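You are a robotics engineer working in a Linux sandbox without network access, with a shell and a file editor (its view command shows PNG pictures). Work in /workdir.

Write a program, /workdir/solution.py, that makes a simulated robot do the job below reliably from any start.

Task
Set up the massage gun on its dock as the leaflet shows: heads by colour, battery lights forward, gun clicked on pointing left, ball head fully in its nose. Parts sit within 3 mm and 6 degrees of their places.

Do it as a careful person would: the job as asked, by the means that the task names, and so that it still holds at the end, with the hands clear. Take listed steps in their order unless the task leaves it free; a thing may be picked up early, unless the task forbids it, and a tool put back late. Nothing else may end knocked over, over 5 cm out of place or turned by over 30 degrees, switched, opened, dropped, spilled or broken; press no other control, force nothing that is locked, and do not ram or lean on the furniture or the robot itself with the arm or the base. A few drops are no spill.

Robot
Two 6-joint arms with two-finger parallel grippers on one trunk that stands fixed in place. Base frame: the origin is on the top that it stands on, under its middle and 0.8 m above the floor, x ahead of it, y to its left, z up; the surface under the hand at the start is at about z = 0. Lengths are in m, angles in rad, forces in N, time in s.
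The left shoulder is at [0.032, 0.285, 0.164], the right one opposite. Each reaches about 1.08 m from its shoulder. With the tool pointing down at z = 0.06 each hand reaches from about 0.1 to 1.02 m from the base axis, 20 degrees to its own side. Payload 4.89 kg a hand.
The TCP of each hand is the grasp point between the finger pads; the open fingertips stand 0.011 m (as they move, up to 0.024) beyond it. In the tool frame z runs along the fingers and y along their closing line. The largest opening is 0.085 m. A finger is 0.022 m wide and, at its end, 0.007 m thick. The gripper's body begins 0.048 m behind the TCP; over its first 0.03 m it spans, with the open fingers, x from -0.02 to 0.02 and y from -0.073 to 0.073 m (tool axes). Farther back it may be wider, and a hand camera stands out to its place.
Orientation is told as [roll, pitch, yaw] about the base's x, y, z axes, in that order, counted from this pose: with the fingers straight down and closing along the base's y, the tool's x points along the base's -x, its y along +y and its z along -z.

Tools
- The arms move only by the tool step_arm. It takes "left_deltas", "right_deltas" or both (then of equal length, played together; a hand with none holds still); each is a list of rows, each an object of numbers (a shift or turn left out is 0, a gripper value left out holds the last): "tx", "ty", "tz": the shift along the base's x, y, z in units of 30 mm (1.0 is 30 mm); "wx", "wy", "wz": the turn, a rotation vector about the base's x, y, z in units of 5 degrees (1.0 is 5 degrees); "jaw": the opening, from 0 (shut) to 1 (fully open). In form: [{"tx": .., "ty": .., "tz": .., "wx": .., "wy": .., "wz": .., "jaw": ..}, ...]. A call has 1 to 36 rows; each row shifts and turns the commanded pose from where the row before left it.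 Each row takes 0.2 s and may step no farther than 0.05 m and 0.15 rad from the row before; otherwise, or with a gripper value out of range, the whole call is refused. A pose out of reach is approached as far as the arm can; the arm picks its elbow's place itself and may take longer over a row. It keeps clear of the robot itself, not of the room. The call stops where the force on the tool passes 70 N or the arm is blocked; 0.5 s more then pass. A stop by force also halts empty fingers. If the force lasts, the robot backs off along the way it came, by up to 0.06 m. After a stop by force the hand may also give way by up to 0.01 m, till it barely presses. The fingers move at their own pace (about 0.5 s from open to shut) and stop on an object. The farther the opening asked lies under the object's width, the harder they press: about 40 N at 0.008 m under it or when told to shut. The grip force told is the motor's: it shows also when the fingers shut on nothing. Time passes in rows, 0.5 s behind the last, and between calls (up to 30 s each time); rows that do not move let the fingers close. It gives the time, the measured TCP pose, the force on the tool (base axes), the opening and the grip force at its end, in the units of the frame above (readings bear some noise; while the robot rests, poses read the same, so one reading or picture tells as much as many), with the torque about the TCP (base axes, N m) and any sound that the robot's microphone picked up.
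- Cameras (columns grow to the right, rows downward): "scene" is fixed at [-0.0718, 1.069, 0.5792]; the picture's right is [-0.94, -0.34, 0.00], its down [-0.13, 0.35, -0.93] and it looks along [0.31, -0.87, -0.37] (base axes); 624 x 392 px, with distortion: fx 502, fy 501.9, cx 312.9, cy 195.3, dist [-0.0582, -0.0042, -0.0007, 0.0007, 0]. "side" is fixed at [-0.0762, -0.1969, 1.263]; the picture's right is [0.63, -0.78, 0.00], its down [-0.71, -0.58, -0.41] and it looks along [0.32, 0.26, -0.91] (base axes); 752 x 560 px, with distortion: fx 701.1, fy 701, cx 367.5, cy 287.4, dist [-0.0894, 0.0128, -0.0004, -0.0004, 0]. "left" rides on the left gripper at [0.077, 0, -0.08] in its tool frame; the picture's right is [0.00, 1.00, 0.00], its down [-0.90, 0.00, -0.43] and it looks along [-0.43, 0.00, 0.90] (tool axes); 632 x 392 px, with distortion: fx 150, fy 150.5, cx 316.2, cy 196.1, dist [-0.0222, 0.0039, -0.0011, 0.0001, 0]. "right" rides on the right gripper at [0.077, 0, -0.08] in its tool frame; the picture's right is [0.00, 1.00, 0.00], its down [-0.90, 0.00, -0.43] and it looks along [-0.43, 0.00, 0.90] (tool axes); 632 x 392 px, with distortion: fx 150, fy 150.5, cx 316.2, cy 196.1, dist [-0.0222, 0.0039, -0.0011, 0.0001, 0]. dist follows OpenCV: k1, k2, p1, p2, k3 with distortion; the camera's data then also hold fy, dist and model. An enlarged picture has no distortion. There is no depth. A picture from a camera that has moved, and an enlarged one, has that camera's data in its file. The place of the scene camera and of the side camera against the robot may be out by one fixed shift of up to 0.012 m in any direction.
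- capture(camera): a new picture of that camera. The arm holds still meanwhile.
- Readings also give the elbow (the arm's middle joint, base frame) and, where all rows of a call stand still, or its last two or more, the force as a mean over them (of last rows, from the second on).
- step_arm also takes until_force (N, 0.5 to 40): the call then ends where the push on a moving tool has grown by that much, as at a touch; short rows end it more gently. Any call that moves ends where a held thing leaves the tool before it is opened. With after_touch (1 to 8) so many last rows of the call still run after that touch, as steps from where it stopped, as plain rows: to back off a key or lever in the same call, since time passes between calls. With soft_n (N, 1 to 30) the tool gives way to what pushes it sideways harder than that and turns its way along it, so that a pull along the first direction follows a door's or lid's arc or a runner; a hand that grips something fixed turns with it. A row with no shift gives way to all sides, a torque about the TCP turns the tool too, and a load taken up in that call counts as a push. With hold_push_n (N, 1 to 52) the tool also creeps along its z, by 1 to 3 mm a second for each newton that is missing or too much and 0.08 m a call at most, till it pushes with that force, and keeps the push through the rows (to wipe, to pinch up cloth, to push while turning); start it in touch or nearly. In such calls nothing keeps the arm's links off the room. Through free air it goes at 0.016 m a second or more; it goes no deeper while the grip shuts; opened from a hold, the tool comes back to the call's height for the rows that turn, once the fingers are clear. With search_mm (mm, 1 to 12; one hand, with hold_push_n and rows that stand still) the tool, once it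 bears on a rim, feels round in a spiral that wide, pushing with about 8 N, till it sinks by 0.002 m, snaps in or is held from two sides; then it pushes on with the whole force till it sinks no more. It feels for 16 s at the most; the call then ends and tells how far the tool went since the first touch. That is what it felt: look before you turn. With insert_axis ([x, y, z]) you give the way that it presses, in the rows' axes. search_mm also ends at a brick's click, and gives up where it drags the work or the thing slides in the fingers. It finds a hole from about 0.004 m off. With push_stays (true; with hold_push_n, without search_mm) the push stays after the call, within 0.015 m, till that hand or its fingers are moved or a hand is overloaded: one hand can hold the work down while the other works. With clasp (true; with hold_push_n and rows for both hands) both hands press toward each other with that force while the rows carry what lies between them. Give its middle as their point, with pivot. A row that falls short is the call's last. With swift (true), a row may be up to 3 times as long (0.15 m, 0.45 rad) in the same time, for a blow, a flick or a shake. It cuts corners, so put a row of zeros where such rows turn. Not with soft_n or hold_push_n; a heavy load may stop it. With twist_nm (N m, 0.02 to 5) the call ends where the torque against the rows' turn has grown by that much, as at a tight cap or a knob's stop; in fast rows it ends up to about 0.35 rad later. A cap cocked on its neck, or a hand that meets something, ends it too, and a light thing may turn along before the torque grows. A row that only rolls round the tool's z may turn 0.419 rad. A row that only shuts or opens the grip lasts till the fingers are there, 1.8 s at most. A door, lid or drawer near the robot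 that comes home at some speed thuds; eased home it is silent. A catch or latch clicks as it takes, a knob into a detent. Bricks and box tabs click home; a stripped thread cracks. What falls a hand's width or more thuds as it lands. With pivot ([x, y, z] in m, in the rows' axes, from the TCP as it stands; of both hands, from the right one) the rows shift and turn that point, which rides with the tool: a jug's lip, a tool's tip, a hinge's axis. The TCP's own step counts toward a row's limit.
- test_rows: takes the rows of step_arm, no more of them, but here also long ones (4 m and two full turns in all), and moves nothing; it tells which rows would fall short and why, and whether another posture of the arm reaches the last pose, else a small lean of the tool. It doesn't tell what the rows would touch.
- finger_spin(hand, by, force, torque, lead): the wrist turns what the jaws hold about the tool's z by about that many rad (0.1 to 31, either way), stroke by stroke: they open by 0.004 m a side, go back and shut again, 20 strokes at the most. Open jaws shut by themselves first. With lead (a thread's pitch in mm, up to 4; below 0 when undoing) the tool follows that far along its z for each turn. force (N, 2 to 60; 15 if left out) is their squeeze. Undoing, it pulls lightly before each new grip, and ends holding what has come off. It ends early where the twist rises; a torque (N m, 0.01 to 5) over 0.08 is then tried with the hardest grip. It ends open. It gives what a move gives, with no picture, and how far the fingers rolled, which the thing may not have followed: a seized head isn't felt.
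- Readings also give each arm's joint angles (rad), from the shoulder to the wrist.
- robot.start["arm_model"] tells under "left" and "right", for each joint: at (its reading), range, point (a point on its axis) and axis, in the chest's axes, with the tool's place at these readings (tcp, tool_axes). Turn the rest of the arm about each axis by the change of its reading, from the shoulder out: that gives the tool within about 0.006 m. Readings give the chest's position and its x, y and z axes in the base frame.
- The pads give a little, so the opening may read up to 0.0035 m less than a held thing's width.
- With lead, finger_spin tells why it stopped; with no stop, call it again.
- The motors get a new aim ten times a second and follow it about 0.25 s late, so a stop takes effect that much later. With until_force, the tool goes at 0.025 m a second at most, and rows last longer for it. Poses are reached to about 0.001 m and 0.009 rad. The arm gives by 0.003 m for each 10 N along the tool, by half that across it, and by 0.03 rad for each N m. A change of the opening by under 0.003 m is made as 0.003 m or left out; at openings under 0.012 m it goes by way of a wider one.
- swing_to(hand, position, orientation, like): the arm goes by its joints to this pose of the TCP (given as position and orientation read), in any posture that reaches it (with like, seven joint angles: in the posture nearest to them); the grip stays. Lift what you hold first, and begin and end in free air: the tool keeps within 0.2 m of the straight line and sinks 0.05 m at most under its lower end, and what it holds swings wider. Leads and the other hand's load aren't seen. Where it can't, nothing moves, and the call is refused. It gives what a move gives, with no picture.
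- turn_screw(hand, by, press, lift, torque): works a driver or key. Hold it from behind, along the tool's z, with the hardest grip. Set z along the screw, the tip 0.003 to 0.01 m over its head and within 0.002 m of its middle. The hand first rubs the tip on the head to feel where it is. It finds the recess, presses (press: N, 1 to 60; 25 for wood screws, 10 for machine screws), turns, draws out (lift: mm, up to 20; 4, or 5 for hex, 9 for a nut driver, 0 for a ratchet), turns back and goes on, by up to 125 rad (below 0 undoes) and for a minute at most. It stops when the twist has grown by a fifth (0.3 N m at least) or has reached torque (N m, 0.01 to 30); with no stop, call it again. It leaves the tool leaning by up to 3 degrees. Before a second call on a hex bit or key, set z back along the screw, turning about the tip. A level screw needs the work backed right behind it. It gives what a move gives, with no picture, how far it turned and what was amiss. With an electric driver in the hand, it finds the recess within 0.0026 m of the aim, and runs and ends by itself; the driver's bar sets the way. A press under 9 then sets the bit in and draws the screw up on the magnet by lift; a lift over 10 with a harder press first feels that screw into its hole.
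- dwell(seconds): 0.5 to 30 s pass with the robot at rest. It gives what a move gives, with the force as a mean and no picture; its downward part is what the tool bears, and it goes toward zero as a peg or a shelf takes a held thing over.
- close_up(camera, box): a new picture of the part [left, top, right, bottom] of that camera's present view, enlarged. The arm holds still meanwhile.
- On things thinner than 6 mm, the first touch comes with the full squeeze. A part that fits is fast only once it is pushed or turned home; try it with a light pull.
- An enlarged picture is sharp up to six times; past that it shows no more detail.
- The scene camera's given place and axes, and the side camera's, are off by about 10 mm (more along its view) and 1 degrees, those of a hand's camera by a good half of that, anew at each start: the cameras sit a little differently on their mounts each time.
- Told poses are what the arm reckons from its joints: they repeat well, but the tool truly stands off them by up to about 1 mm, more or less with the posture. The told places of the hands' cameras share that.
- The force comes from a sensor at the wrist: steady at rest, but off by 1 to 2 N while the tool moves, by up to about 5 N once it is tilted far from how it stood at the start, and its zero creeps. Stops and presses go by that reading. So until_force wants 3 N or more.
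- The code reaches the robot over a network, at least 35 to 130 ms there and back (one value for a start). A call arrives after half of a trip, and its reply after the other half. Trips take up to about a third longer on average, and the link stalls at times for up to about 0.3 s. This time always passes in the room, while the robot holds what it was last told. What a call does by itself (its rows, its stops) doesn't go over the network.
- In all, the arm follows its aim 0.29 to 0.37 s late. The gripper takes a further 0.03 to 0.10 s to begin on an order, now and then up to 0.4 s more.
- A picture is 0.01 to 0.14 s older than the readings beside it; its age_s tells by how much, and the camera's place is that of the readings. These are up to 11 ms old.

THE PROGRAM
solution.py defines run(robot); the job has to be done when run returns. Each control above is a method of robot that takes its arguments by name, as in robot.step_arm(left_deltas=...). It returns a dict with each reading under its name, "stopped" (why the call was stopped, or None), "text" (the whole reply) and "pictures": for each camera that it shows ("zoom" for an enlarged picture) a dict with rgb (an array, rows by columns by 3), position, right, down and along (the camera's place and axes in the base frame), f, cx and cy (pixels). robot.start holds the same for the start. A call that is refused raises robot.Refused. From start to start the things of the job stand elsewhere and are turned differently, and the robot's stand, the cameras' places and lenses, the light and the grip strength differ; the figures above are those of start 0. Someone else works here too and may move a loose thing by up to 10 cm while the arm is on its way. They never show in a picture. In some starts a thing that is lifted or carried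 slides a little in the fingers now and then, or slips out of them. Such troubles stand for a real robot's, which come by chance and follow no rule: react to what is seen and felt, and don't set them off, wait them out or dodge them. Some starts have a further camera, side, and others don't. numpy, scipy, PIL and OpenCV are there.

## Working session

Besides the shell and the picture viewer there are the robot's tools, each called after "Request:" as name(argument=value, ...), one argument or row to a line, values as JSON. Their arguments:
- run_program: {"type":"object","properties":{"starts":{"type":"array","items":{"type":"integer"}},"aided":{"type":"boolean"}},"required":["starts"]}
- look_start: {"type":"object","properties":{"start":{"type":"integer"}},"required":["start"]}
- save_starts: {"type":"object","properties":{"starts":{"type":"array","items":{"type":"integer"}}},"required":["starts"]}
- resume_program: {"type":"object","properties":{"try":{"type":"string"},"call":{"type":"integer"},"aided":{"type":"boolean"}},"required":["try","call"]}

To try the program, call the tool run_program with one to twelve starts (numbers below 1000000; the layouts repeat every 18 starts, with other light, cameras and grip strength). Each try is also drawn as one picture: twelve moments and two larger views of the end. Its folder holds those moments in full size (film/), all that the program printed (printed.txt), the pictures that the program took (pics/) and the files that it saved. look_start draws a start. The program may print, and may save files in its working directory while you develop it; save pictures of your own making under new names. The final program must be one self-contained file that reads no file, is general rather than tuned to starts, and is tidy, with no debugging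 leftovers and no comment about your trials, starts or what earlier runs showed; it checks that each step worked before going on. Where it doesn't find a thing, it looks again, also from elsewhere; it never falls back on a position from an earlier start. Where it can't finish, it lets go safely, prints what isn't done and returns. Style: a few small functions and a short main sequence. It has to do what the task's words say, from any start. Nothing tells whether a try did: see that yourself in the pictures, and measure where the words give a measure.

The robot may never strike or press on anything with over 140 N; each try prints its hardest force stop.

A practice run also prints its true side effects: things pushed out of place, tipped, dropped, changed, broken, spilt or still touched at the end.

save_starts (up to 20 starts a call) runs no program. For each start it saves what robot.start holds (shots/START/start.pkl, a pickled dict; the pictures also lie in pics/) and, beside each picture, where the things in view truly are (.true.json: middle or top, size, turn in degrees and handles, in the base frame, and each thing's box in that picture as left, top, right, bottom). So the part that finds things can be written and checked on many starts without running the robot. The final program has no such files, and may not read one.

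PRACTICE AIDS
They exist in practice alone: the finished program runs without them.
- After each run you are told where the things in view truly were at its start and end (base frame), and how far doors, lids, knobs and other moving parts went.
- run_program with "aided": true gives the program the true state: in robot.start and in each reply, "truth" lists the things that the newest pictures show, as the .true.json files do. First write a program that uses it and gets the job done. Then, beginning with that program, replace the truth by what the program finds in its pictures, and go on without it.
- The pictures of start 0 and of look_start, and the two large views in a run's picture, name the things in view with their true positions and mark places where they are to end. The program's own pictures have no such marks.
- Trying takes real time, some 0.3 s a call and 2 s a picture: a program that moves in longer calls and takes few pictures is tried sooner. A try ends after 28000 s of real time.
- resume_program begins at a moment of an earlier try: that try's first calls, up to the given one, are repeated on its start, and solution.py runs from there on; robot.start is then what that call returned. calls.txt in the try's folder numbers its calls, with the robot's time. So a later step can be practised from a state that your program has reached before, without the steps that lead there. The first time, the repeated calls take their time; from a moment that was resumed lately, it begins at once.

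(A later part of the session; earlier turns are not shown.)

```bash
cd /workdir; cat src/i_job.py
```

```text
# ---------------------------------------------------------------- handling

PECKS = MM * np.array([(0, 0, 0), (0, 0, 0), (1.6, 0, 0), (-1.6, 0, 0), (0, 1.6, 0), (0, -1.6, 0),
                       (2, 2, 0), (-2, -2, 0), (2, -2, 0), (-2, 2, 0)])
HOVER = 12 * MM


def holding(hand, move):
    return abs(hand.read('width') - move.width + MM) < 4 * MM


def withdraw(hand):
    hand.go(hand.pose @ BACK, within=5 * MM)


def let_go(hand, move):
    hand.jaws(move.width + 2 * GAP)
    hand.load = np.zeros((0, 4))
    withdraw(hand)


def pick(bench, part, move):
    """Takes a part and lifts it clear, having made sure that it and its neighbours are still where they were."""
    hand, centre = bench.use(move.hand), part.centre(move.start)
    hand.jaws(move.width + 2 * GAP)
    hand.travel(move.start @ move.grasp @ BACK, bench.obstacles())
    bench.note(part, move.start)
    there = bench.confirm(part, [hand.snap(centre, part.radius + 0.015)], play((3, 3, 0.3), (0.1, 0.1, 2)))
    if not there or length(part.centre(bench.places[part]) - centre) > 4 * MM:
        bench.forget(part)
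        raise Trouble(f'the {part.name} is not where it was')
    if bench.review(bench.loose(), [hand.snap(centre, 0.15)]):
        raise Trouble(f'something near the {part.name} has moved')
    target, out = bench.places[part] @ move.grasp, way_out(bench, part, move.start)
    hand.go(target @ pose(-0.05 * UP), within=MM)
    missed = hand.feel(target, 6) > 2.5 * MM
    bench.forget(part)
    if missed:
        withdraw(hand)
        raise Trouble(f'the fingers met something on their way to the {part.name}')
    hand.jaws(move.width - 9 * MM)
    if not holding(hand, move):
        let_go(hand, move)
        raise Trouble(f'the fingers did not close on the {part.name}')
    hand.load = placed(inverse(move.grasp), bulk(part))
    hand.go(shifted(hand.pose, out * (part.depth + HOVER)), within=5 * MM)


def way_out(bench, part, place):
    """The direction in which a part leaves a pose: along its own axis from its seat, else upward."""
    return place[:3, 2] if apart(place, bench.seat(part))[0] < 0.02 else UP


def gauge(bench, part, move, grasp):
    """The tool's pose in the frame of the held part, as the hand's camera shows it."""
    hand, guess = move.hand, move.hand.pose @ inverse(grasp)
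    views, frame = [hand.snap(part.centre(guess), part.radius + 0.012)], hand.pose @ pose(0.012 * UP)
    slid = breed(part, np.array([guess] * 16), views, play((6, 0, 6), (0, 12, 0)), frame)
    firm, loose = (Fit(part, start, views, bench.solids(), play((1.5, 1, 1.5), (0.7, 2, 0.7)), frame) for start in (guess, slid))
    fit = loose if loose.merit > firm.merit + 0.08 else firm
    if not holding(hand, move) or fit.share < 0.25:
        raise Trouble(f'the {part.name} has slipped')
    hand.load = placed(inverse(hand.pose) @ fit.place, bulk(part))
    return inverse(fit.place) @ hand.pose


def aim(bench, part, goal, grasp):
    """Looks afresh at the dock; gives a held part's seat as it now stands, and where the opening that takes it is."""
    hand, on_dock = bench.hand, inverse(bench.places[DOCK]) @ goal
    held = [(solid, hand.pose @ inverse(grasp)) for solid in part.solids]
    bench.follow_dock([hand.snap(np.r_[goal[:2, 3], DOCK_TOP], 0.11)], held)
    goal = bench.places[DOCK] @ on_dock
    if part is not BALL:
        return goal, goal
    if not bench.confirm(GUN, [hand.snap(goal[:3, 3], 0.06)], play(1, (0.1, 0.1, 0.7)), held):
        raise Trouble('the gun was not seen where it had been')
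    return goal, bench.nose()


def put(bench, part, move, goal):
    """Brings a held part to a pose, feels it in, trying round about if it lands on a rim, and lets go."""
    hand, grasp, out = move.hand, move.grasp, way_out(bench, part, goal)
    in_nose = part is BALL and out is not UP
    force, beyond = (3, 3 * MM) if in_nose else (6, 4 * MM)
    hand.travel(shifted(goal, out * (part.depth + HOVER)) @ grasp, bench.obstacles())
    for peck in PECKS:
        grasp = gauge(bench, part, move, grasp)
        goal, entry = (goal, goal) if out is UP else aim(bench, part, goal, grasp)
        target = entry @ pose(peck) @ grasp
        if leeway(hand.side, target[None], gripper(move.width), bench.obstacles())[0] < -MM:
            raise Trouble(f'the {part.name} has slid too far in the fingers')
        hand.go(shifted(target, out * (part.depth + 5 * MM)), within=MM)
        hand.clicked = False
        if hand.feel(shifted(target, -out * beyond), force, MM) < beyond + 5 * MM:
            break
        hand.go(shifted(target, out * (part.depth + HOVER)))
    else:
        raise Trouble(f'the {part.name} would not go in')
    if in_nose:
        hand.feel(shifted(goal, -out * MM) @ grasp, 10, MM)
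    bench.clicked |= part is GUN and hand.clicked
    bench.places[part] = entry
    let_go(hand, move)


def press_gun(bench):
    """Presses the gun onto the battery with the shut fingertips till it clicks."""
    tools = bench.places[GUN] @ pose([0, 0, 0.088 + fingertip(0)]) @ spin('z', [0, 90, 180, 270]) @ DOWN
    costs = [effort(hand, tools, np.zeros(4), bench.obstacles(GUN)) + (hand is not bench.hand) for hand in bench.hands]
    side, turn = np.unravel_index(np.argmin(costs), (2, 4))
    hand, tool = bench.use(bench.hands[side]), tools[turn]
    hand.jaws(0)
    hand.travel(shifted(tool, HOVER * UP), bench.obstacles())
    hand.clicked = False
    hand.feel(shifted(tool, -6 * MM * UP), 4, MM)
    for _ in range(12 if apart(hand.pose, tool)[0] < 4 * MM else 0):
        if not hand.clicked and length(hand.read('contact_force')) < 58:
            hand.send([{'tz': -0.05}, {'tz': -0.05}, {}])
    hand.send([{'tz': 0.3}] * 3)
    bench.clicked = hand.clicked
    withdraw(hand)
    hand.jaws(0.085)


def inspect(bench, part):
    """Looks at a part from two sides, and records whether it sits in its seat."""
    centre = part.centre(bench.places[part])
    views = bench.look_round(centre, 0.115, (180, 70 * np.sign(centre[1] - bench.places[DOCK][1, 3])), 42)
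    bench.follow_dock(views)
    bench.seated.discard(part)
    if part is BALL:
        bench.confirm(GUN, views, STANDING)
    there = bench.confirm(part, views, play(3, 6) if part is BALL else STANDING)
    if not there or part is BATTERY and lit(bench.places[part], views) < 0.3:
        bench.forget(part)
    elif bench.is_home(part):
        bench.seated.add(part)
    bench.review(bench.loose(), views)


def look_over(bench):
    """Makes sure that the seated parts are all still there. The battery, half hidden, is there if the gun is."""
    with contextlib.suppress(Trouble):
        views = bench.look_round(bench.places[DOCK][:3, 3] + [0, 0.02, 0.05], 0.16, (180, -90, 0), 42)
        bench.follow_dock(views)
        bench.review([part for part in PARTS if part in bench.seated and part is not BATTERY], views)


def transfer(bench, part, move):
    """Carries out a move. If the part can't be put down at its goal it goes back to where it was."""
    try:
        pick(bench, part, move)
        put(bench, part, move, move.goal)
    except Trouble:
        move.hand.mishaps += [move.start @ move.grasp, move.goal @ move.grasp]
        if len(move.hand.load):
            set_down(bench, part, move)
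        raise
    if not bench.is_home(part):
        bench.forget(part)


def set_down(bench, part, move):
    """Frees the hand: the part goes back to its old place or, failing that, is lowered to where it touches."""
    hand = move.hand
    if holding(hand, move):
        with contextlib.suppress(Trouble):
            put(bench, part, move, move.start)
    if len(hand.load):
        if holding(hand, move):
            hand.feel(shifted(hand.pose, -UP * (hand.pose[2, 3] - 0.035)), 4, 3 * MM)
        let_go(hand, move)
    bench.forget(part)


def is_done(bench, part):
    return part in bench.seated and (part is not GUN or bench.clicked)


def advance(bench, part):
    """Takes the next step toward having a part in its seat."""
    missing = [other for other in PARTS if other not in bench.places and other not in bench.lost]
    if missing:
        bench.search(missing[0])
    elif part is GUN and GUN in bench.seated:
        press_gun(bench)
        inspect(bench, GUN)
    elif bench.is_home(part):
        inspect(bench, part)
    elif (move := plan(bench, part)).cost < np.inf:
        transfer(bench, part, move)
    else:
        transfer(bench, *way_round(bench, part))


def install(bench, part):
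    """Works on a part till it sits in its seat, or too much has gone wrong."""
    for _ in range(12):
        if is_done(bench, part) or part in bench.lost or part.base is not DOCK and not is_done(bench, part.base):
            return
        try:
            advance(bench, part)
        except Trouble as trouble:
            print(f'{part.name}: {trouble}')


def run(robot):
    bench = Bench(robot)
    try:
        find_board(bench)
        bench.identify([view for hand in bench.hands for view in survey(bench, hand)])
        for _ in range(2):
            for part in 2 * HEADS + 2 * [BATTERY, GUN, BALL]:
                install(bench, part)
            look_over(bench)
            if all(is_done(bench, part) for part in PARTS):
                break
        bench.hand.travel(parking(bench.hand.side), bench.wary())
    except Trouble as trouble:
        print(f'Stopped: {trouble}')
    undone = [part.name for part in PARTS if not is_done(bench, part)]
    print('Not done: ' + ', '.join(undone) if undone else 'The massage gun is set up.')
```

```bash
cd /workdir; cat src/c_see.py src/d_find.py
```

```text
# ---------------------------------------------------------------- seeing

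PAINTS = {'red': (358, 12, 0.45), 'orange': (23, 10, 0.6), 'yellow': (47, 10, 0.5), 'green': (130, 35, 0.3),
          'blue': (212, 18, 0.38), 'purple': (268, 25, 0.27), 'pink': (335, 13, 0.35), 'wood': (32, 16, 0.22)}


def likeness(rgb, colour):
    """From 0 to 1, how well pixels match a colour."""
    hsv = cv2.cvtColor(rgb.reshape(-1, 1, 3), cv2.COLOR_RGB2HSV).reshape(rgb.shape)
    hue, saturation, value = np.moveaxis(hsv, -1, 0)
    if colour == 'black':
        return ramp(value, 0.45, 0.3) * ramp(saturation * value, 0.1, 0.05)
    if colour not in PAINTS:
        return ramp(saturation, 0.6, 0.4) * ramp(value, 0.12, 0.25)
    centre, spread, least = PAINTS[colour]
    off = np.abs((hue - centre + 180) % 360 - 180)
    return ramp(off, spread + 3, spread - 3) * ramp(saturation, least - 0.08, least + 0.08) * ramp(value, 0.08, 0.16)


def warmth(rgb):
    return (rgb[..., 0] - rgb[..., 2]) / (rgb[..., 0] + rgb[..., 2] + 0.05)


def border(colour, inside, outside):
    """From 0 to 1, how well pairs of pixels could lie on either side of the outline of something of that colour."""
    like = likeness(inside, 'red' if colour == 'spike' else colour)
    if colour == 'black':
        return np.maximum(like, 0.2) * ramp(outside.max(-1) / (inside.max(-1) + 1e-3), 1.0, 1.25)
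    if colour == 'grey':
        return ramp(warmth(outside) - warmth(inside), 0.06, 0.16) * ramp(warmth(inside), 0.15, 0.05)
    return like * (1 - likeness(outside, colour)) if colour in PAINTS else like


class Camera:
    """What has been learnt of a hand camera: its mounting error, the bend of the wrist that bears it, its colour cast."""

    def __init__(self):
        self.error, self.bend = np.zeros((2, 6))
        self.gains = np.ones(3, np.float32)


class View:
    """An enlarged picture of a target, with the spheres of the fingers that stand in it."""

    def __init__(self, picture, camera, wrist, target, fingers):
        axes = Rotation.from_matrix(np.c_[picture['right'], picture['down'], picture['along']]).as_matrix()
        self.told, self.camera, self.wrist = pose(picture['position'], axes), camera, wrist
        self.target, self.fingers = target, fingers
        self.focal, self.centre = picture['f'], np.array([picture['cx'], picture['cy']])
        self.raw = cv2.GaussianBlur(picture['rgb'].astype(np.float32) / 255, (0, 0), 0.7)
        self.size = np.array(self.raw.shape[1::-1])

    @property
    def pose(self):
        return about(self.wrist, self.camera.bend) @ self.told @ nudge(self.camera.error)

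    def project(self, points):
        place = self.pose
        local = (points - place[:3, 3]) @ place[:3, :3]
        return local[..., :2] * (self.focal / np.maximum(local[..., 2:], 1e-3)) + self.centre

    def pixels_per_mm(self, point):
        return self.focal * MM / max((inverse(self.pose) @ np.r_[point, 1])[2], 0.03)

    def shows(self, pixels, margin=1):
        return np.all((pixels >= margin) & (pixels <= self.size - 1 - margin), -1)

    def sees(self, points):
        """Whether points lie in the picture and not behind the fingers."""
        eye = self.pose[:3, 3]
        rays, centres = unit(points - eye), self.fingers[:, :3] - eye
        along = np.clip(rays @ centres.T, 0, length(points - eye)[..., None])
        misses = np.sum(centres ** 2, -1) - 2 * along * (rays @ centres.T) + along ** 2
        return self.shows(self.project(points), 4) & np.all(misses > (self.fingers[:, 3] + MM) ** 2, -1)

    def colours(self, pixels):
        pixels = pixels.astype(np.float32)
        return cv2.remap(self.raw, pixels, None, cv2.INTER_LINEAR, borderMode=cv2.BORDER_REPLICATE) * self.camera.gains


def outline(corners, poses, view, count, sides):
    """Evenly spread points of a solid's outline at each pose: own coordinates, pixels, normals, spacing."""
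    turn = np.linspace(0, 2 * np.pi, sides, endpoint=False)
    pixels = view.project(carry(poses, corners)).astype(np.float32)
    first = (np.float32([np.cos(turn), np.sin(turn)]).T @ pixels.swapaxes(1, 2)).argmax(-1)
    second, row = np.roll(first, -1, 1), np.arange(len(poses))[:, None]
    sides = pixels[row, second] - pixels[row, first]
    ends = np.cumsum(length(sides), 1)
    along = (np.arange(count) + 0.5) / count * ends[:, -1:]
    side = (along[..., None] > ends[:, None, :-1]).sum(-1)
    share = ((ends[row, side] - along) / np.maximum(length(sides[row, side]), 1e-6))[..., None]
    points = corners[first[row, side]] * share + corners[second[row, side]] * (1 - share)
    return points, view.project(carry(poses, points)), unit(sides[row, side])[..., ::-1] * [1, -1], ends[:, -1] / count


def edges_near(view, colour, pixels, normals, reach):
    """Along each normal, the offset in pixels of the likeliest edge of the colour, and its strength."""
    offsets = np.arange(-reach - 3, reach + 4)
    rgb = view.colours(pixels[:, None] + normals[:, None] * offsets[:, None])
    level = np.sqrt(rgb + 0.01)
    slope = length(level[:, 4:-2] - level[:, 2:-4])
    gate = border(colour, rgb[:, :-6], rgb[:, 6:])
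    peaks = slope >= ndimage.maximum_filter1d(slope, 3, axis=1)
    peaks[:, [0, -1]] = False
    strength = peaks * gate * slope ** 2 / (slope ** 2 + 0.035 ** 2)
    best = np.clip((strength * np.exp(-0.7 * (offsets[3:-3] / reach) ** 2)).argmax(1), 1, 2 * reach - 1)
    row = np.arange(len(best))
    before, at, after = (slope[row, best + k] for k in (-1, 0, 1))
    return best - reach + np.clip(0.5 * (after - before) / (2 * at - before - after + 1e-9), -1, 1), strength[row, best]


class Match:
    """The visible outline of a thing in one view, paired with the edges found near it."""

    def __init__(self, solids, place, view, others, reach_mm):
        self.view, eye, rows = view, view.pose[:3, 3], []
        self.scale = view.pixels_per_mm(place[:3, 3])
        reach = int(reach_mm * self.scale) + 3
        covers = [(solid, place) for solid in solids] + list(others)
        for solid in solids:
            count = int(np.clip(1600 * length(solid.high - solid.low), 16, 160))
            points, pixels, normals, spacing = (a[0] for a in outline(solid.corners, place[None], view, count, 72))
            seen = view.sees(carry(place, points)) & ~hidden(eye, carry(place, points), [c for c in covers if c[0] is not solid])
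            for twin in (s for s in solids if s is not solid and s.colour == solid.colour):
                seen &= ~twin.hides(*carry(inverse(place), eye[None]), beyond(eye, place, points))
            if seen.any():
                offset, strength = edges_near(view, solid.colour, pixels[seen], normals[seen], reach)
                goal = np.sum(pixels[seen] * normals[seen], -1) + offset
                rows.append(np.c_[points[seen], normals[seen], goal, strength, np.full(len(goal), spacing / self.scale)])
        rows = np.vstack(rows + [np.zeros((0, 8))])
        self.points, self.normals, (self.goal, self.strength, self.span) = rows[:, :3], rows[:, 3:5], rows[:, 5:].T

    def misfit(self, place):
        """How far in mm each outline point lies from its edge."""
        return (np.sum(self.view.project(carry(place, self.points)) * self.normals, -1) - self.goal) / self.scale

    def matched(self, place):
        """How many mm of the outline lie on an edge."""
        return np.sum(self.span * ramp(self.strength, 0.1, 0.4) * (abs(self.misfit(place)) < 0.6 + 0.6 / self.scale))


def beyond(eye, place, points):
    """The points, in own coordinates, moved farther along their lines of sight."""
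    return 2 * points - carry(inverse(place), eye[None])


def hidden(eye, points, covers):
    out = np.zeros(len(points), bool)
    for solid, place in covers:
        local = carry(inverse(place), np.vstack([eye, points]))
        rays = unit(local[1:] - local[0])
        near = length(np.cross(rays, solid.middle - local[0])) < length(solid.high - solid.middle)
        if near.any():
            out[near] |= solid.hides(local[0], local[1:][near])
    return out


def settle(residuals, weights, start, spread, softness):
    """Robust least squares on residuals in mm, with a prior of the given spread around zero."""
    state = np.array(start, float)
    for _ in range(3):
        now = residuals(state)
        slopes = np.array([residuals(state + step) - now for step in 1e-5 * np.eye(len(state))]).T / 1e-5
        trust = slopes.T * weights / (1 + (now / softness) ** 2) ** 2
        state -= np.linalg.solve(trust @ slopes + np.diag(spread ** -2.0), trust @ now + state / spread ** 2)
    return state


def weights(matches):
    return np.concatenate([match.strength * match.span * min(match.scale, 2.5) for match in matches]) / 4


class Fit:
    """A thing's pose, moved from a guess till its outline lies on edges; spread tells how freely, in the frame's axes."""

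    def __init__(self, thing, guess, views, others, spread, frame=None, reaches=(4, 2, 1)):
        if not views:
            raise Trouble(f'no camera could be brought to see the {thing.name}')
        frame = pose(thing.centre(guess)) if frame is None else frame
        state = np.zeros(6)
        for reach in reaches:
            matches = [Match(thing.solids, about(frame, state) @ guess, view, others, reach) for view in views]
            state = settle(lambda s: np.concatenate([m.misfit(about(frame, s) @ guess) for m in matches]),
                           weights(matches), state, spread, 0.3 + 0.6 * reach)
        self.place = about(frame, state) @ guess
        self.visible = sum(match.span.sum() for match in matches)
        self.matched = sum(match.matched(self.place) for match in matches)
        self.share, self.merit = self.matched / (self.visible + 1e-9), self.matched / (self.visible + 100)


def play(shift, turn):
    """A spread of so many mm and degrees."""
    return np.r_[np.ones(3) * shift * MM, np.ones(3) * np.radians(turn)]

# ---------------------------------------------------------------- finding

DICE = np.random.default_rng(0)
RESTING = np.concatenate(spin('z', np.arange(0, 360, 12))[:, None] @ [pose(), *SIDEWAYS @ spin('z', [0, 90, 180, 270])])
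ANYHOW = pose(axes=Rotation.random(400, random_state=0).as_matrix())
STANDING = play(3, (0.03, 0.03, 6))


def resemblance(thing, places, views, reach_mm):
    """For each pose, roughly how many mm of the thing's outline part its colours from their surroundings."""
    total = np.zeros(len(places))
    for view, solid in itertools.product(views, thing.solids):
        scale = view.pixels_per_mm(thing.centre(places).mean(0))
        _, pixels, normals, spacing = outline(solid.rough, places, view, 14, 16)
        depth = np.minimum(reach_mm * scale, spacing[:, None, None])
        inside, outside = view.colours(pixels - normals * depth), view.colours(pixels + normals * reach_mm * scale)
        edges = border(solid.colour, inside, outside) * ramp(length(np.sqrt(inside) - np.sqrt(outside)), 0.02, 0.1)
        total += np.sum(edges * view.shows(pixels), 1) * spacing / scale
    return total


def breed(thing, places, views, spread, frame=None, reaches=(6, 4.5, 3, 2, 1.5), kept=16):
    """Improves guesses by chance changes, keeping the best of each round, and gives the very best."""
    for reach in reaches:
        places = places[np.argsort(-resemblance(thing, places, views, reach))[:kept]]
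        parents = np.repeat(places, 12, 0)
        frames = pose(thing.centre(parents)) if frame is None else frame
        steps = DICE.normal(size=(len(parents), 6)) * spread * reach / reaches[0]
        places = np.concatenate([places, about(frames, steps) @ parents])
    return places[resemblance(thing, places, views, reaches[-1]).argmax()]


def blobs(solid, views, points):
    """For each point, how much the views show there a patch of the solid's colour and thickness."""
    votes, voters = np.zeros((2, len(points)))
    for view in views:
        rgb, pixels, scale = view.raw * view.camera.gains, view.project(points), view.pixels_per_mm(view.target)
        paint = likeness(rgb, solid.colour)
        if solid.colour == 'black':
            paint *= ramp(rgb.max(-1), 0.45, 0.12)
        blur = 0.3 * min(solid.high - solid.low) / MM * scale
        paint = cv2.GaussianBlur(paint, (0, 0), blur) - cv2.GaussianBlur(paint, (0, 0), 3 * blur)
        paint = np.sqrt(cv2.dilate(paint, np.ones((int(4 * scale) | 1,) * 2)).clip(0))
        shown = view.shows(pixels)
        votes[shown] += paint[tuple(pixels[shown].round().astype(int).T[::-1])]
        voters += shown
    return votes / (voters + 0.7) * (voters > 1)


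def peaks(votes, points, count=12):
    """The middles of the clusters of points with the most votes."""
    order = np.argsort(-votes)[:40000]
    for _ in range(count):
        if len(order) and votes[order[0]] > 0.4 * votes.max() > 0:
            near = length(points[order] - points[order[0]]) < 0.035
            yield np.average(points[order[near]], 0, ramp(votes[order[near]] / votes[order[0]], 0.7, 1))
            order = order[~near]


def lit(place, views):
    """From 0 to 1, how clearly the battery's lights show where this pose puts them; a half if no view faces that side."""
    lamps = carry(place, LIGHTS)
    facing = [view for view in views if angle(-place[:3, 1], view.pose[:3, 3] - lamps[0]) < 78 and view.sees(lamps).all()]
    return max((likeness(view.colours(view.project(lamps[None])), 'green').mean() for view in facing), default=0.5)


def polish(thing, guess, views, others):
    """The best fit from a guess and from those of its turns that look much the same; plumb, if that fits as well."""
    fit = Fit(thing, guess, views, others, play(10, 20))
    turns = {ROUND: [], 5: [24, 48], 2: [90], 1: [90, 180, 270] if thing is BATTERY else []}[thing.fold]
    twins = [Fit(thing, fit.place @ spin('z', turn), views, others, play(10, 20)) for turn in turns]
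    fit = max([fit] + twins, key=lambda fit: fit.merit + (lit(fit.place, views) if thing is BATTERY else 0))
    if angle(fit.place[:3, 2], UP) > 8:
        if thing.fold == ROUND:
            fit.place = fit.place @ spin('z', np.degrees(np.arctan2(fit.place[2, 1], fit.place[2, 0])))
        return fit
    plumb = pose(thing.centre(fit.place)) @ spin('z', heading(fit.place)) @ pose(-thing.middle)
    return max(Fit(thing, plumb, views, others, STANDING), fit, key=lambda other: other.merit - 0.07 * (other is fit))


def guesses(thing, point):
    """Sets of poses with the thing's first solid near the point, and how each may vary: resting on the board, or anyhow."""
    places = pose(point) @ np.concatenate([RESTING, ANYHOW]) @ pose(-thing.solids[0].middle)
    heights = carry(places, thing.corners)[..., 2].min(1) - BOARD_TOP
    resting = (abs(heights) < 0.025) & (np.arange(len(places)) < len(RESTING))
    return [(shifted(places, -heights[:, None] * UP)[resting], play((4, 4, 1), (0, 0, 8))),
            (places[heights > -0.02], play(3, 10))]


def find(thing, views, points, others, hints):
    """The fit of a part that lies anyhow at one of the hinted or other points, or None."""
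    fits = []
    for point in itertools.chain(hints, peaks(blobs(thing.solids[0], views, points), points)):
        near = sorted((view for view in views if view.sees(point[None])[0]), key=lambda view: length(view.target - point))
        fits += [polish(thing, breed(thing, places, near[:6], spread), near[:9], others)
                 for places, spread in guesses(thing, point) if len(places) and len(near) > 1]
        if any(fit.merit > 0.58 for fit in fits):
            break
    return max(fits, key=lambda fit: fit.merit, default=None)


def find_level(thing, views, height, xs, ys, yaws):
    """The fit of the dock or the board, which lie level at a known height."""
    grid = np.array(list(itertools.product(xs, ys, [height], [0], [0], np.radians(yaws))))
    guess = breed(thing, nudge(grid), views, play((6, 6, 0), (0, 0, 3)), reaches=(8, 6, 4, 3))
    return Fit(thing, guess, views, [], play((10, 10, 5), (0.5, 0.5, 5)))


def balance(camera, places):
    """Learns a camera's colour cast from the white top of the dock, whose place is given for each of some views."""
    blank = MM * np.array([(x, y, 0) for x in (-45, 0, 45) for y in (-74, -17, 45, 122)])
    white = [view.colours(view.project(carry(place[None], blank)))[0, view.sees(carry(place, blank))]
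             for view, place in places.items()]
    camera.gains *= 0.8 / np.median(np.vstack(white), 0)


def calibrate(camera, views, dock):
    """Learns a camera's errors and colour cast from its views of the dock. Gives the dock's pose, or None."""
    def adopt(state):
        camera.error, camera.bend = state[:6], state[6:12]
        return dock @ nudge(state[12:])

    def misfits(state):
        place = adopt(state)
        return np.concatenate([match.misfit(place) for match in matches])

    around = np.arange(-0.024, 0.025, 0.008)
    fits = {view: find_level(DOCK, [view], dock[2, 3], dock[0, 3] + around, dock[1, 3] + around, [heading(dock)])
            for view in views}
    places = {view: fit.place for view, fit in fits.items() if fit.share > 0.7 and fit.matched > 700}
    if len(places) < 4:
        return None
    balance(camera, places)
    state, spread = np.zeros(18), np.r_[play(10, 1), play(0.01, (0.2, 0.2, 0.001)), play((30, 30, 0.05), (0.01, 0.01, 10))]
    for reach, softness in ((2, 20), (2, 2), (1, 0.8), (1, 0.5)):
        matches = [Match(DOCK.solids, place, view, [], reach) for view, place in places.items()]
        state = settle(misfits, weights(matches), state, spread, softness)
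        found = adopt(state)
        places = dict.fromkeys(places, found)
    if sum(match.matched(found) > 0.65 * match.span.sum() for match in matches) >= 4:
        return found
    adopt(np.zeros(18))
    return None
```

```bash
cd /workdir; cat dev/lib.py dev/spy.py dev/resume.py dev/mock.py dev/trand.py dev/ed.py dev/build.sh; ls; ls tries 2>/dev/null | tail -20
```

```text
import sys,pickle,glob,time
sys.path.insert(0,'/workdir/dev')
exec(''.join(open(f).read() for f in sorted(glob.glob('/workdir/src/*.py'))))
from montage import grid
np.set_printoptions(suppress=True,linewidth=170,precision=4)
def tool_of(pos,ori): return pose(pos,Rotation.from_euler('xyz',ori).as_matrix())@DOWN
def overlay(view,items,others=(),scale=1):
    im=(view.raw[...,::-1]*255).astype(np.uint8).copy()
    if scale!=1: im=cv2.resize(im,None,fx=scale,fy=scale,interpolation=cv2.INTER_CUBIC)
    for solids,place in items:
        m=Match(solids,place,view,others,0.8)
        if not len(m.points): continue
        uv=(view.project(carry(place,m.points))+0.5)*scale-0.5; ok=(m.strength>0.25)&(abs(m.misfit(place))<0.6+0.6/m.scale)
        for p,o in zip(uv,ok): cv2.circle(im,tuple((p*16).astype(int)),14,(255,255,0) if o else (0,0,255),-1,cv2.LINE_AA,4)
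    return im
NAMES={t:('battery pack' if t is BATTERY else 'massage gun' if t is GUN else t.name.replace(' head',' massage head')) for t in PARTS}
def view_of(s,cams):
    sp=gripper(s['width']); p=s['pic']; C=s['tool']@LENS
    ray=C[:3,:3]@[(316-p['cx'])/p['f'],(194-p['cy'])/p['f'],1]; tgt=s.get('target',C[:3,3]+ray*(0.03-C[2,3])/ray[2])
    return View(p,cams[s['hand']],wrist_frame(-1 if s['hand']=='right' else 1,s['tool']),tgt,placed(s['tool'],sp[sp[:,2]>-0.09]))
def true_place(t,thing):
    """pose from truth (yaw,tilt) is ambiguous when tilted; gives centre only"""
    return np.array(t['centre'])
def load_survey(f):
    D=pickle.load(open(f,'rb')); cams=dict(left=Camera(),right=Camera()); S=D['shots']
    l,r,dock,board=pickle.load(open(f.replace('survey','cal'),'rb')); cams['left'].__dict__.update(l); cams['right'].__dict__.update(r)
    return D,[view_of(s,cams) for s in S],dock,pose([*board[:2,3],0.009])@spin('z',heading(board))
def true_pose(th,tr):
    """for gun and battery: upright, or gun on its left side"""
    if th is GUN and tr['tilt']>45: R=spin('z',tr['yaw'])@spin('x',float(__import__('os').environ.get('SG',1))*86)
    else: R=spin('z',tr['yaw'])
    return shifted(R,np.array(tr['centre'])-th.centre(R))
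def search_points(dock,board,step=6):
    pts=carry(board,np.mgrid[-200:170:step,-420:420:step,0:110:step].reshape(3,-1).T*MM)
    others=[(s,dock) for s in DOCK.solids[:1]]+[(BOARD.solids[1],board)]
    return pts[np.all([s.distance(carry(inverse(p),pts))>0.006 for s,p in others],0)],others
THINGS={t.name:t for t in PARTS+[DOCK,BOARD]}; NAMES[DOCK]='charging dock'
def replay(run,no):
    """view, places, truth of a logged picture"""
    s=pickle.load(open(glob.glob('/workdir/runs/%s*/view_%d.pkl'%(run,no))[0],'rb')); cam=Camera(); cam.__dict__.update(s['cam'])
    s['pic']['rgb']=cv2.imdecode(s['png'],1); v=view_of(s,{s['hand']:cam}); v.s=s
    v.places={THINGS[k]:p for k,p in s['state']['places'].items()}; v.truth={t:s['truth'].get(n) for t,n in NAMES.items()}
    return v
def solids_of(places,*without): return [(s,p) for t,p in places.items() if t not in without for s in t.solids]
def bench_at(run,no):
    """a Bench on the mock at a logged state; hand poses from the last view before it"""
    exec(open('/workdir/dev/mock.py').read(),globals())
    d=glob.glob('/workdir/runs/%s*'%run)[0]; st=pickle.load(open(d+'/state_%d.pkl'%no,'rb')); b=Bench(Mock(0))
    b.places={THINGS[k]:v for k,v in st['places'].items()}; b.seated={THINGS[k] for k in st['seated']}; b.hand=b.hands[st['hand']=='right']
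    n=max(int(f.split('_')[-1][:-4]) for f in glob.glob(d+'/view_*.pkl') if int(f.split('_')[-1][:-4])<=no); s=pickle.load(open(d+'/view_%d.pkl'%n,'rb'))
    for h in b.hands: set_tool(h,s['tool'] if h.name==s['hand'] else parking(h.side),s['width'])
    return b
def set_tool(h,T,w):
    h.reply=dict(h.reply); h.reply.update({h.name+'_position':T[:3,3].tolist(),h.name+'_orientation':Rotation.from_matrix((T@DOWN)[:3,:3]).as_euler('xyz').tolist(),h.name+'_width':w})
def blame(b,h,tools,obstacles=None):
    ob=b.obstacles() if obstacles is None else obstacles; names={id(s):t.name+str(i) for t in THINGS.values() for i,s in enumerate(t.solids)}; names.update({id(s):'keep%d'%i for i,s in enumerate(KEEP_OUT)}); names[id(UNSEEN)]='unseen'
    g=leeway(h.side,tools,h.spheres,ob); T=tools[g.argmin()][None]; arm,be,ro,m=posture(h.side,T); al=np.concatenate([arm,placed(T,h.spheres)],1)
    c=[clearance(al,[o])[0] for o in ob+fixtures(h.side)]; k=int(np.argmin(c)); up=(length(al[:,12::2,None,:3]-arm[:,None,:5,:3])-al[:,12::2,None,3]).min()-0.085
    return 'min %.0f at %d/%d (ends %.0f %.0f): %s %.0f margin %.0f upper %.0f roll %.1f'%(g.min()*1000,g.argmin(),len(g),g[0]*1000,g[-1]*1000,names.get(id((ob+fixtures(h.side))[k][0]),'fix%d'%(k-len(ob))),c[k]*1000,m[0]*1000,up*1000,ro[0])

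def pic_view(run,no,cam,width=0.085,hand='left'):
    """a View from the pics/ of any try"""
    import json
    f=glob.glob('/workdir/runs/%s*/pics/%03d_zoom.png'%(run,no))[0]; p=json.load(open(f[:-3]+'json')); p['rgb']=cv2.imread(f)[...,::-1]
    C=pose(p['position'],Rotation.from_matrix(np.c_[p['right'],p['down'],p['along']]).as_matrix()); L=pose(LENS[:3,3],Rotation.from_matrix(LENS[:3,:3]).as_matrix())
    v=view_of(dict(pic=p,hand=hand,tool=C@inverse(L),width=width),{hand:cam}); v.no=no; return v


# ======== development wrapper
import pickle,time,traceback
_run=run
_N={t:('battery pack' if t is BATTERY else 'massage gun' if t is GUN else t.name.replace(' head',' massage head')) for t in PARTS}; _N[DOCK]='charging dock'
_S=dict(calls=0,truth={},bench=None,t0=time.time(),views=[],clock=0); _log=open('log.txt','w',buffering=1)
def log(*a): print('[%d %.0fs]'%(_S['calls'],time.time()-_S['t0']),*a,file=_log)
def r1(v): return np.round(v,1).tolist()
def err(th,place):
    tr=_S['truth'].get(_N.get(th))
    if not tr: return ''
    dy=(heading(place)+(-90 if th is DOCK else 0)-tr['yaw']+180/th.fold)%(360/th.fold)-180/th.fold
    return 'err %s tilt %.1f/%d%s'%(r1((th.centre(place)-tr['centre'])*1000),angle(place[:3,2],UP),tr['tilt'],'' if th.fold==ROUND else ' dyaw %.1f'%dy)
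class Spy:
    def __init__(s,robot): s.r=robot; s.start=robot.start; s.Refused=robot.Refused
    def step_arm(s,**k):
        r=s.r.step_arm(**k); _S['calls']+=1; h='left' if 'left_deltas' in k else 'right'
        if r['stopped'] and 'changed by as mu' not in r['stopped'] or r.get('heard'): log('   reply',h,str(r['stopped'])[:70],r.get('heard'),'F',r[h+'_contact_force'],'at',r[h+'_position'],'w',r[h+'_width'])
        return r
    def close_up(s,**k):
        r=s.r.close_up(**k); _S['calls']+=1
        for t in r.get('truth',[]): _S['truth'][t['name']]=t
        return r
def wrap(owner,name,after=None,before=None):
    f=globals()[name] if owner is None else getattr(owner,name)
    def g(*a,**k):
        if before: before(*a,**k)
        try: r=f(*a,**k)
        except Trouble as e:
            if not getattr(e,'told',0): log('!! TROUBLE in',name,':',e); e.told=1
            raise
        if after: after(r,*a,**k)
        return r
    if owner is None: globals()[name]=g
    else: setattr(owner,name,g)
def state(b): return dict(places={t.name:p for t,p in b.places.items()},seated=[t.name for t in b.seated],clicked=b.clicked,hand=b.hand.name,cams=[dict(h.camera.__dict__) for h in b.hands],traces={t.name:p for t,p in b.traces.items()})
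def keep(b): pickle.dump(state(b),open('state_%d.pkl'%_S['calls'],'wb'))
def _snap(v,h,c,r):
    v.no=_S['calls']
    pickle.dump(dict(hand=h.name,png=cv2.imencode('.png',_S['pic']['rgb'])[1],pic={k:x for k,x in _S['pic'].items() if k!='rgb'},tool=h.pose,width=h.read('width'),target=c,cam=dict(h.camera.__dict__),truth=dict(_S['truth']),state=state(_S['bench'])),open('view_%d.pkl'%v.no,'wb'))
wrap(View,'__init__',lambda r,v,p,*a:_S.update(pic=p))
wrap(Hand,'snap',_snap)
wrap(Bench,'__init__',lambda r,b,robot:_S.update(bench=b))
wrap(Fit,'__init__',lambda r,f,*a,**k:_S.update(fit=f,fits=(_S.get('fits',[])+[f])[-2:]))
wrap(Bench,'confirm',lambda r,b,th,views,*a,**k:log('  confirm',th.name,r,[v.no for v in views],'share %.2f vis %d'%(_S['fit'].share,_S['fit'].visible),err(th,_S['fit'].place)))
wrap(Bench,'review',lambda r,b,parts,views:r and log('  REVIEW: gone',[t.name for t in PARTS if t not in b.places],[v.no for v in views]))
wrap(Bench,'search',before=lambda b,w:log('search',w.name))
wrap(None,'find',lambda f,th,views,*a:log('  find',th.name,len(views),f and 'merit %.2f %s at %s'%(f.merit,err(th,f.place),th.centre(f.place).round(3).tolist())))
wrap(None,'calibrate',lambda r,c,*a:log('calibrate',r1(c.error[:3]*1000),np.degrees(c.error[3:]).round(2).tolist(),'bend',np.degrees(c.bend[3:5]).round(2).tolist(),r is not None and err(DOCK,r)))
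def _mv(b,p,m):
    A,B=m.start@m.grasp,m.goal@m.grasp; keep(b)
    log('== MOVE',p.name,m.hand.name,'cost %.1f w %.0f lean %.0f/%.0f'%(m.cost,m.width*1000,angle(A[:3,2],-UP),angle(B[:3,2],-UP)),'from',p.centre(m.start).round(3).tolist(),'to',p.centre(m.goal).round(3).tolist(),'cam',r1(B[:3,0]))
wrap(None,'transfer',before=_mv)
wrap(None,'pick',lambda r,b,p,m:log('  picked w',m.hand.read('width'),'grip',m.hand.read('gripper_force')))
def _g(g,b,p,m,old):
    d=inverse(m.grasp)@g; e=inverse(g)@m.grasp; o=(inverse(g)@np.r_[0,0,0,1]-inverse(m.grasp)@np.r_[0,0,0,1])[:3]
    log('  gauge [%d]'%_S['calls'],'shares',[round(float(f.share),2) for f in _S['fits']],'vis %d'%_S['fit'].visible,'tip shift',r1(o*1000),'rot',r1(np.degrees(Rotation.from_matrix(e[:3,:3]).as_rotvec())),err(p,m.hand.pose@inverse(g)))
wrap(None,'gauge',_g)
wrap(Hand,'feel',lambda r,h,t,f,*a:log('  feel short %.1f'%(r*1000),'off',r1((h.pose[:3,3]-t[:3,3])*1000),'F',h.read('contact_force')))
def _ins(r,b,part):
    for p in [part]:
        if p in b.places and p in PARTS:
            d=inverse(b.seat(p))@b.places[p]; tr=_S['truth'].get(_N[p],{})
            log('  inspected',p.name,'seated' if p in b.seated else 'NOT SEATED',r1((p.centre(b.places[p])-p.centre(b.seat(p)))*1000),'tilt %.1f yaw %.1f'%(angle(d[:3,2],UP),(heading(d)+180/p.fold)%(360/p.fold)-180/p.fold),'| true',tr.get('centre'),tr.get('yaw'),tr.get('tilt'),r1((inverse(b.places[GUN]@inverse(GUN.seat)@BALL.seat)@b.places[p])[:3,3]*1000) if p is BALL else '')
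    keep(b)
wrap(None,'inspect',_ins)
wrap(None,'press_gun',lambda r,b:log('  pressed, clicked',b.clicked),lambda b:(keep(b),log('== PRESS')))
for _n in ('put','aim','advance','survey','find_board','way_round','set_down'): wrap(None,_n)
def run(robot):
    if globals().get('RESUME'):
        def find_board(b):
            st=RESUME; T={t.name:t for t in PARTS+[DOCK,BOARD]}
            b.places={T[k]:np.array(v) for k,v in st['places'].items()}; b.seated={T[k] for k in st['seated']}; b.clicked=st['clicked']; b.hand=b.hands[st['hand']=='right']
            b.traces={T[k]:np.array(v) for k,v in st['traces'].items()}
            for h,c in zip(b.hands,st['cams']): h.camera.error=np.array(c['error']); h.camera.bend=np.array(c.get('bend',[0.]*6)); h.camera.gains=np.float32(c['gains'])
        globals().update(find_board=find_board,survey=lambda b,h:[])
    try: _run(Spy(robot))
    except Exception: log(traceback.format_exc()); raise
    log('TRUE',{n[:4]:(t['centre'],t['yaw'],t['tilt']) for n,t in _S['truth'].items() if n in _N.values()}); log('END')
# usage: python3 dev/resume.py RUN CALL [extra]  -> builds solution.py that starts from the logged state
import sys,pickle,glob,subprocess,numpy as np
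st=pickle.load(open(glob.glob('/workdir/runs/%s*/state_%s.pkl'%(sys.argv[1],sys.argv[2]))[0],'rb'))
def plain(x): return {k:plain(v) for k,v in x.items()} if isinstance(x,dict) else [plain(v) for v in x] if isinstance(x,list) else x.tolist() if isinstance(x,np.ndarray) else x
open('/tmp/resume_state.py','w').write('\nRESUME=%r\n'%plain(st))
subprocess.run(['/workdir/dev/build.sh','dev/spy.py','/tmp/resume_state.py']+sys.argv[3:])
class Mock:
    """kinematic stand-in for the robot"""
    class Refused(Exception): pass
    def __init__(s,n):
        import json
        s.start=pickle.load(open(f'/workdir/shots/{n}/start.pkl','rb')); th={}
        for f in glob.glob(f'/workdir/shots/{n}/pics/*.true.json'):
            for t in json.load(open(f))['things']: th[t['name']]=t
        s.start['truth']=list(th.values()); s.r=dict(s.start); s.clock=0
    def step_arm(s,left_deltas=(),right_deltas=(),**k):
        for h,rows in(('left',left_deltas),('right',right_deltas)):
            T=tool_of(s.r[h+'_position'],s.r[h+'_orientation']); s.r=dict(s.r); assert len(rows)<=36
            for row in rows:
                d=np.array([row.get(k,0) for k in('tx','ty','tz')])*0.03; w=np.radians([row.get(k,0)*5 for k in('wx','wy','wz')])
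                assert length(d)<=0.05 and length(w)<=0.15,(d,w)
                T=pose(T[:3,3]+d,Rotation.from_rotvec(w).as_matrix()@T[:3,:3]); s.clock+=0.2
                if 'jaw' in row: s.r[h+'_width']=row['jaw']*0.085
            s.r[h+'_position']=T[:3,3].tolist(); s.r[h+'_orientation']=Rotation.from_matrix((T@DOWN)[:3,:3]).as_euler('xyz').tolist()
        s.clock+=0.5
        return s.r
    def close_up(s,camera,box):
        C=tool_of(s.r[camera+'_position'],s.r[camera+'_orientation'])@LENS; k=632/(box[2]-box[0])
        return dict(truth=[],pictures=dict(zoom=dict(rgb=np.zeros((389,632,3),np.uint8),position=C[:3,3],right=C[:3,0],down=C[:3,1],along=C[:3,2],f=150*k,cx=(316-box[0])*k,cy=(196-box[1])*k)))
# feasibility of parts that were moved or dropped
exec(open('/workdir/dev/lib.py').read()); exec(open('/workdir/dev/mock.py').read())
seed=int(sys.argv[1]); rng=np.random.default_rng(seed); tally=collections.Counter(); T0=time.time()
def random_place(b,th):
    for _ in range(200):
        if th is GUN: R=rng.choice([pose(),spin('x',86),spin('x',-86)]); kind='up' if R[2,2]>.9 else 'side%+d'%np.sign(R[2,1])
        elif rng.random()<0.3 and th is not BALL: R,kind=pose(),'up'
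        else: R,kind=SIDEWAYS@spin('z',90 if th is HEADS[0] else 90*rng.integers(4)*(th is not BALL)),'lying'
        R=spin('z',rng.uniform(0,360))@R; c0=th.centre(b.places[th]); s=rng.random()*(kind!='up')*(rng.random()<.5); c=c0*(1-s)+s*th.centre(b.seat(th)); a=rng.uniform(0,6.28); c=c+rng.uniform(0.03,0.1)*np.array([np.cos(a),np.sin(a),0])
        loc=carry(inverse(b.places[BOARD]),c[None])[0]; z=BOARD_TOP if abs(loc[0])<.135 and abs(loc[1])<.3 else 0
        loc=carry(inverse(b.places[DOCK]),c[None])[0]; z=DOCK_TOP if abs(loc[0])<.05 and abs(loc[1])<.12 and kind!='up' else z
        P=shifted(R,np.r_[c[:2]-th.centre(R)[:2],z+0.0005-carry(R,th.corners)[:,2].min()])
        if clearance(placed(P[None],bulk(th)),b.obstacles(th))[0]>0: return P,kind
while time.time()-T0<400:
  for f in sorted(glob.glob('/workdir/runs/016*/found.pkl')):
    D,V,dock,board=load_survey(f.replace('found','survey')); F=pickle.load(open(f,'rb'))
    b=Bench(Mock(0)); b.places={BOARD:board,DOCK:dock,**{t:F[t.name] for t in PARTS}}
    for th in PARTS:
        if time.time()-T0>400: break
        if th in HEADS[:5] and rng.random()<.5: b.places[th]=b.seat(th); b.seated.add(th); continue
        P,kind=random_place(b,th)
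        while kind=='up': P,kind=random_place(b,th)
        b.places[th]=P; t=time.time(); res='loop'
        keep=dict(b.places)
        for k in range(6):
            m=plan(b,th); o=th
            if m.cost==np.inf:
                try: o,m=way_round(b,th)
                except Trouble: res='NONE'; break
            b.places[o]=m.goal; b.hand=m.hand
            if o is th and apart(m.goal,b.seat(th))[0]<1e-6: res='ok%d'%k; break
        b.places=keep
        tally[th.name.split()[0] if th in(GUN,BATTERY,BALL) else 'head',kind,res]+=1
        if res[:2]!='ok':
            c=th.centre(P); near=sorted((length(o.centre(b.places[o])-c),o.name[:5]) for o in PARTS if o is not th and o not in b.seated)[:1]
            print(f[23:26],th.name,kind,res,'at board',((c-board[:3,3])*1000).round(),'axis',P[:3,2].round(1),'x',P[:3,0].round(1),'Y0 %.2f'%board[1,3],[(n,round(d*1000)) for d,n in near],'%.0fs'%(time.time()-t),flush=True)
        b.places[th]=b.seat(th); b.seated.add(th)
print('; '.join('%s %s %s %d'%(*k,n) for k,n in sorted(tally.items())))
import sys
def sub(f,old,new,n=1):
    p='/workdir/'+f; s=open(p).read()
    assert s.count(old)>=1, ('missing',f,old[:60])
    assert n==0 or s.count(old)==n, ('count',s.count(old),f,old[:60])
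    open(p,'w').write(s.replace(old,new))
def between(f,start,end,new):
    p='/workdir/'+f; s=open(p).read(); a=s.index(start); b=s.index(end,a+1) if end else len(s)
    open(p,'w').write(s[:a]+new+s[b:])
#!/bin/sh
# usage: dev/build.sh [extra dev files appended]
cd /workdir && python3 - "$@" <<'PY'
import sys,glob,re,ast
s='\n\n\n'.join(open(f).read().strip() for f in sorted(glob.glob('src/*.py'))+sys.argv[1:])+'\n'
s=re.sub(r'\n{4,}','\n\n\n',s); ast.parse(s); open('solution.py','w').write(s)
PY
wc -l solution.py
dev
pics
runs
shots
solution.py
src
start0
view
```

```bash
cd /workdir; ls runs | tail -14; ls runs/030_start449 runs/030_start449/film; sed -n 185,206p runs/030_start449/calls.txt | cut -c1-420; cat runs/030_start449/printed.txt | head -20
```

```text
028_start447
029_start435
029_start441
030_start442
030_start445
030_start446
030_start448
030_start449
030_start453
030_start455
030_start456
030_start459
030_start462
030_start465
runs/030_start449:
calls.txt
film
film.png
pics
printed.txt
solution.py

runs/030_start449/film:
00_0s.png
01_30s.png
02_67s.png
03_98s.png
04_160s.png
05_211s.png
06_283s.png
07_360s.png
08_445s.png
09_557s.png
10_764s.png
11_945s.png
185 440.1 s step_arm
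186 440.2 s close_up
187 444.8 s step_arm
188 444.9 s close_up
189 447.0 s step_arm
190 451.9 s step_arm
191 452.0 s close_up
192 452.2 s close_up
193 453.5 s step_arm
194 456.5 s step_arm
195 457.9 s step_arm
196 459.2 s step_arm
197 463.9 s step_arm
198 465.3 s step_arm
199 466.7 s step_arm
200 470.8 s step_arm
201 470.9 s close_up
202 476.4 s step_arm
203 476.5 s close_up
204 480.6 s step_arm
205 480.7 s close_up
206 485.8 s step_arm
gun: the right hand was stopped: stopped in row 20 (right hand): the held thing left the tool; the commanded pose is now the measured one
gun: the gun is nowhere to be seen
Not done: gun, ball head
```

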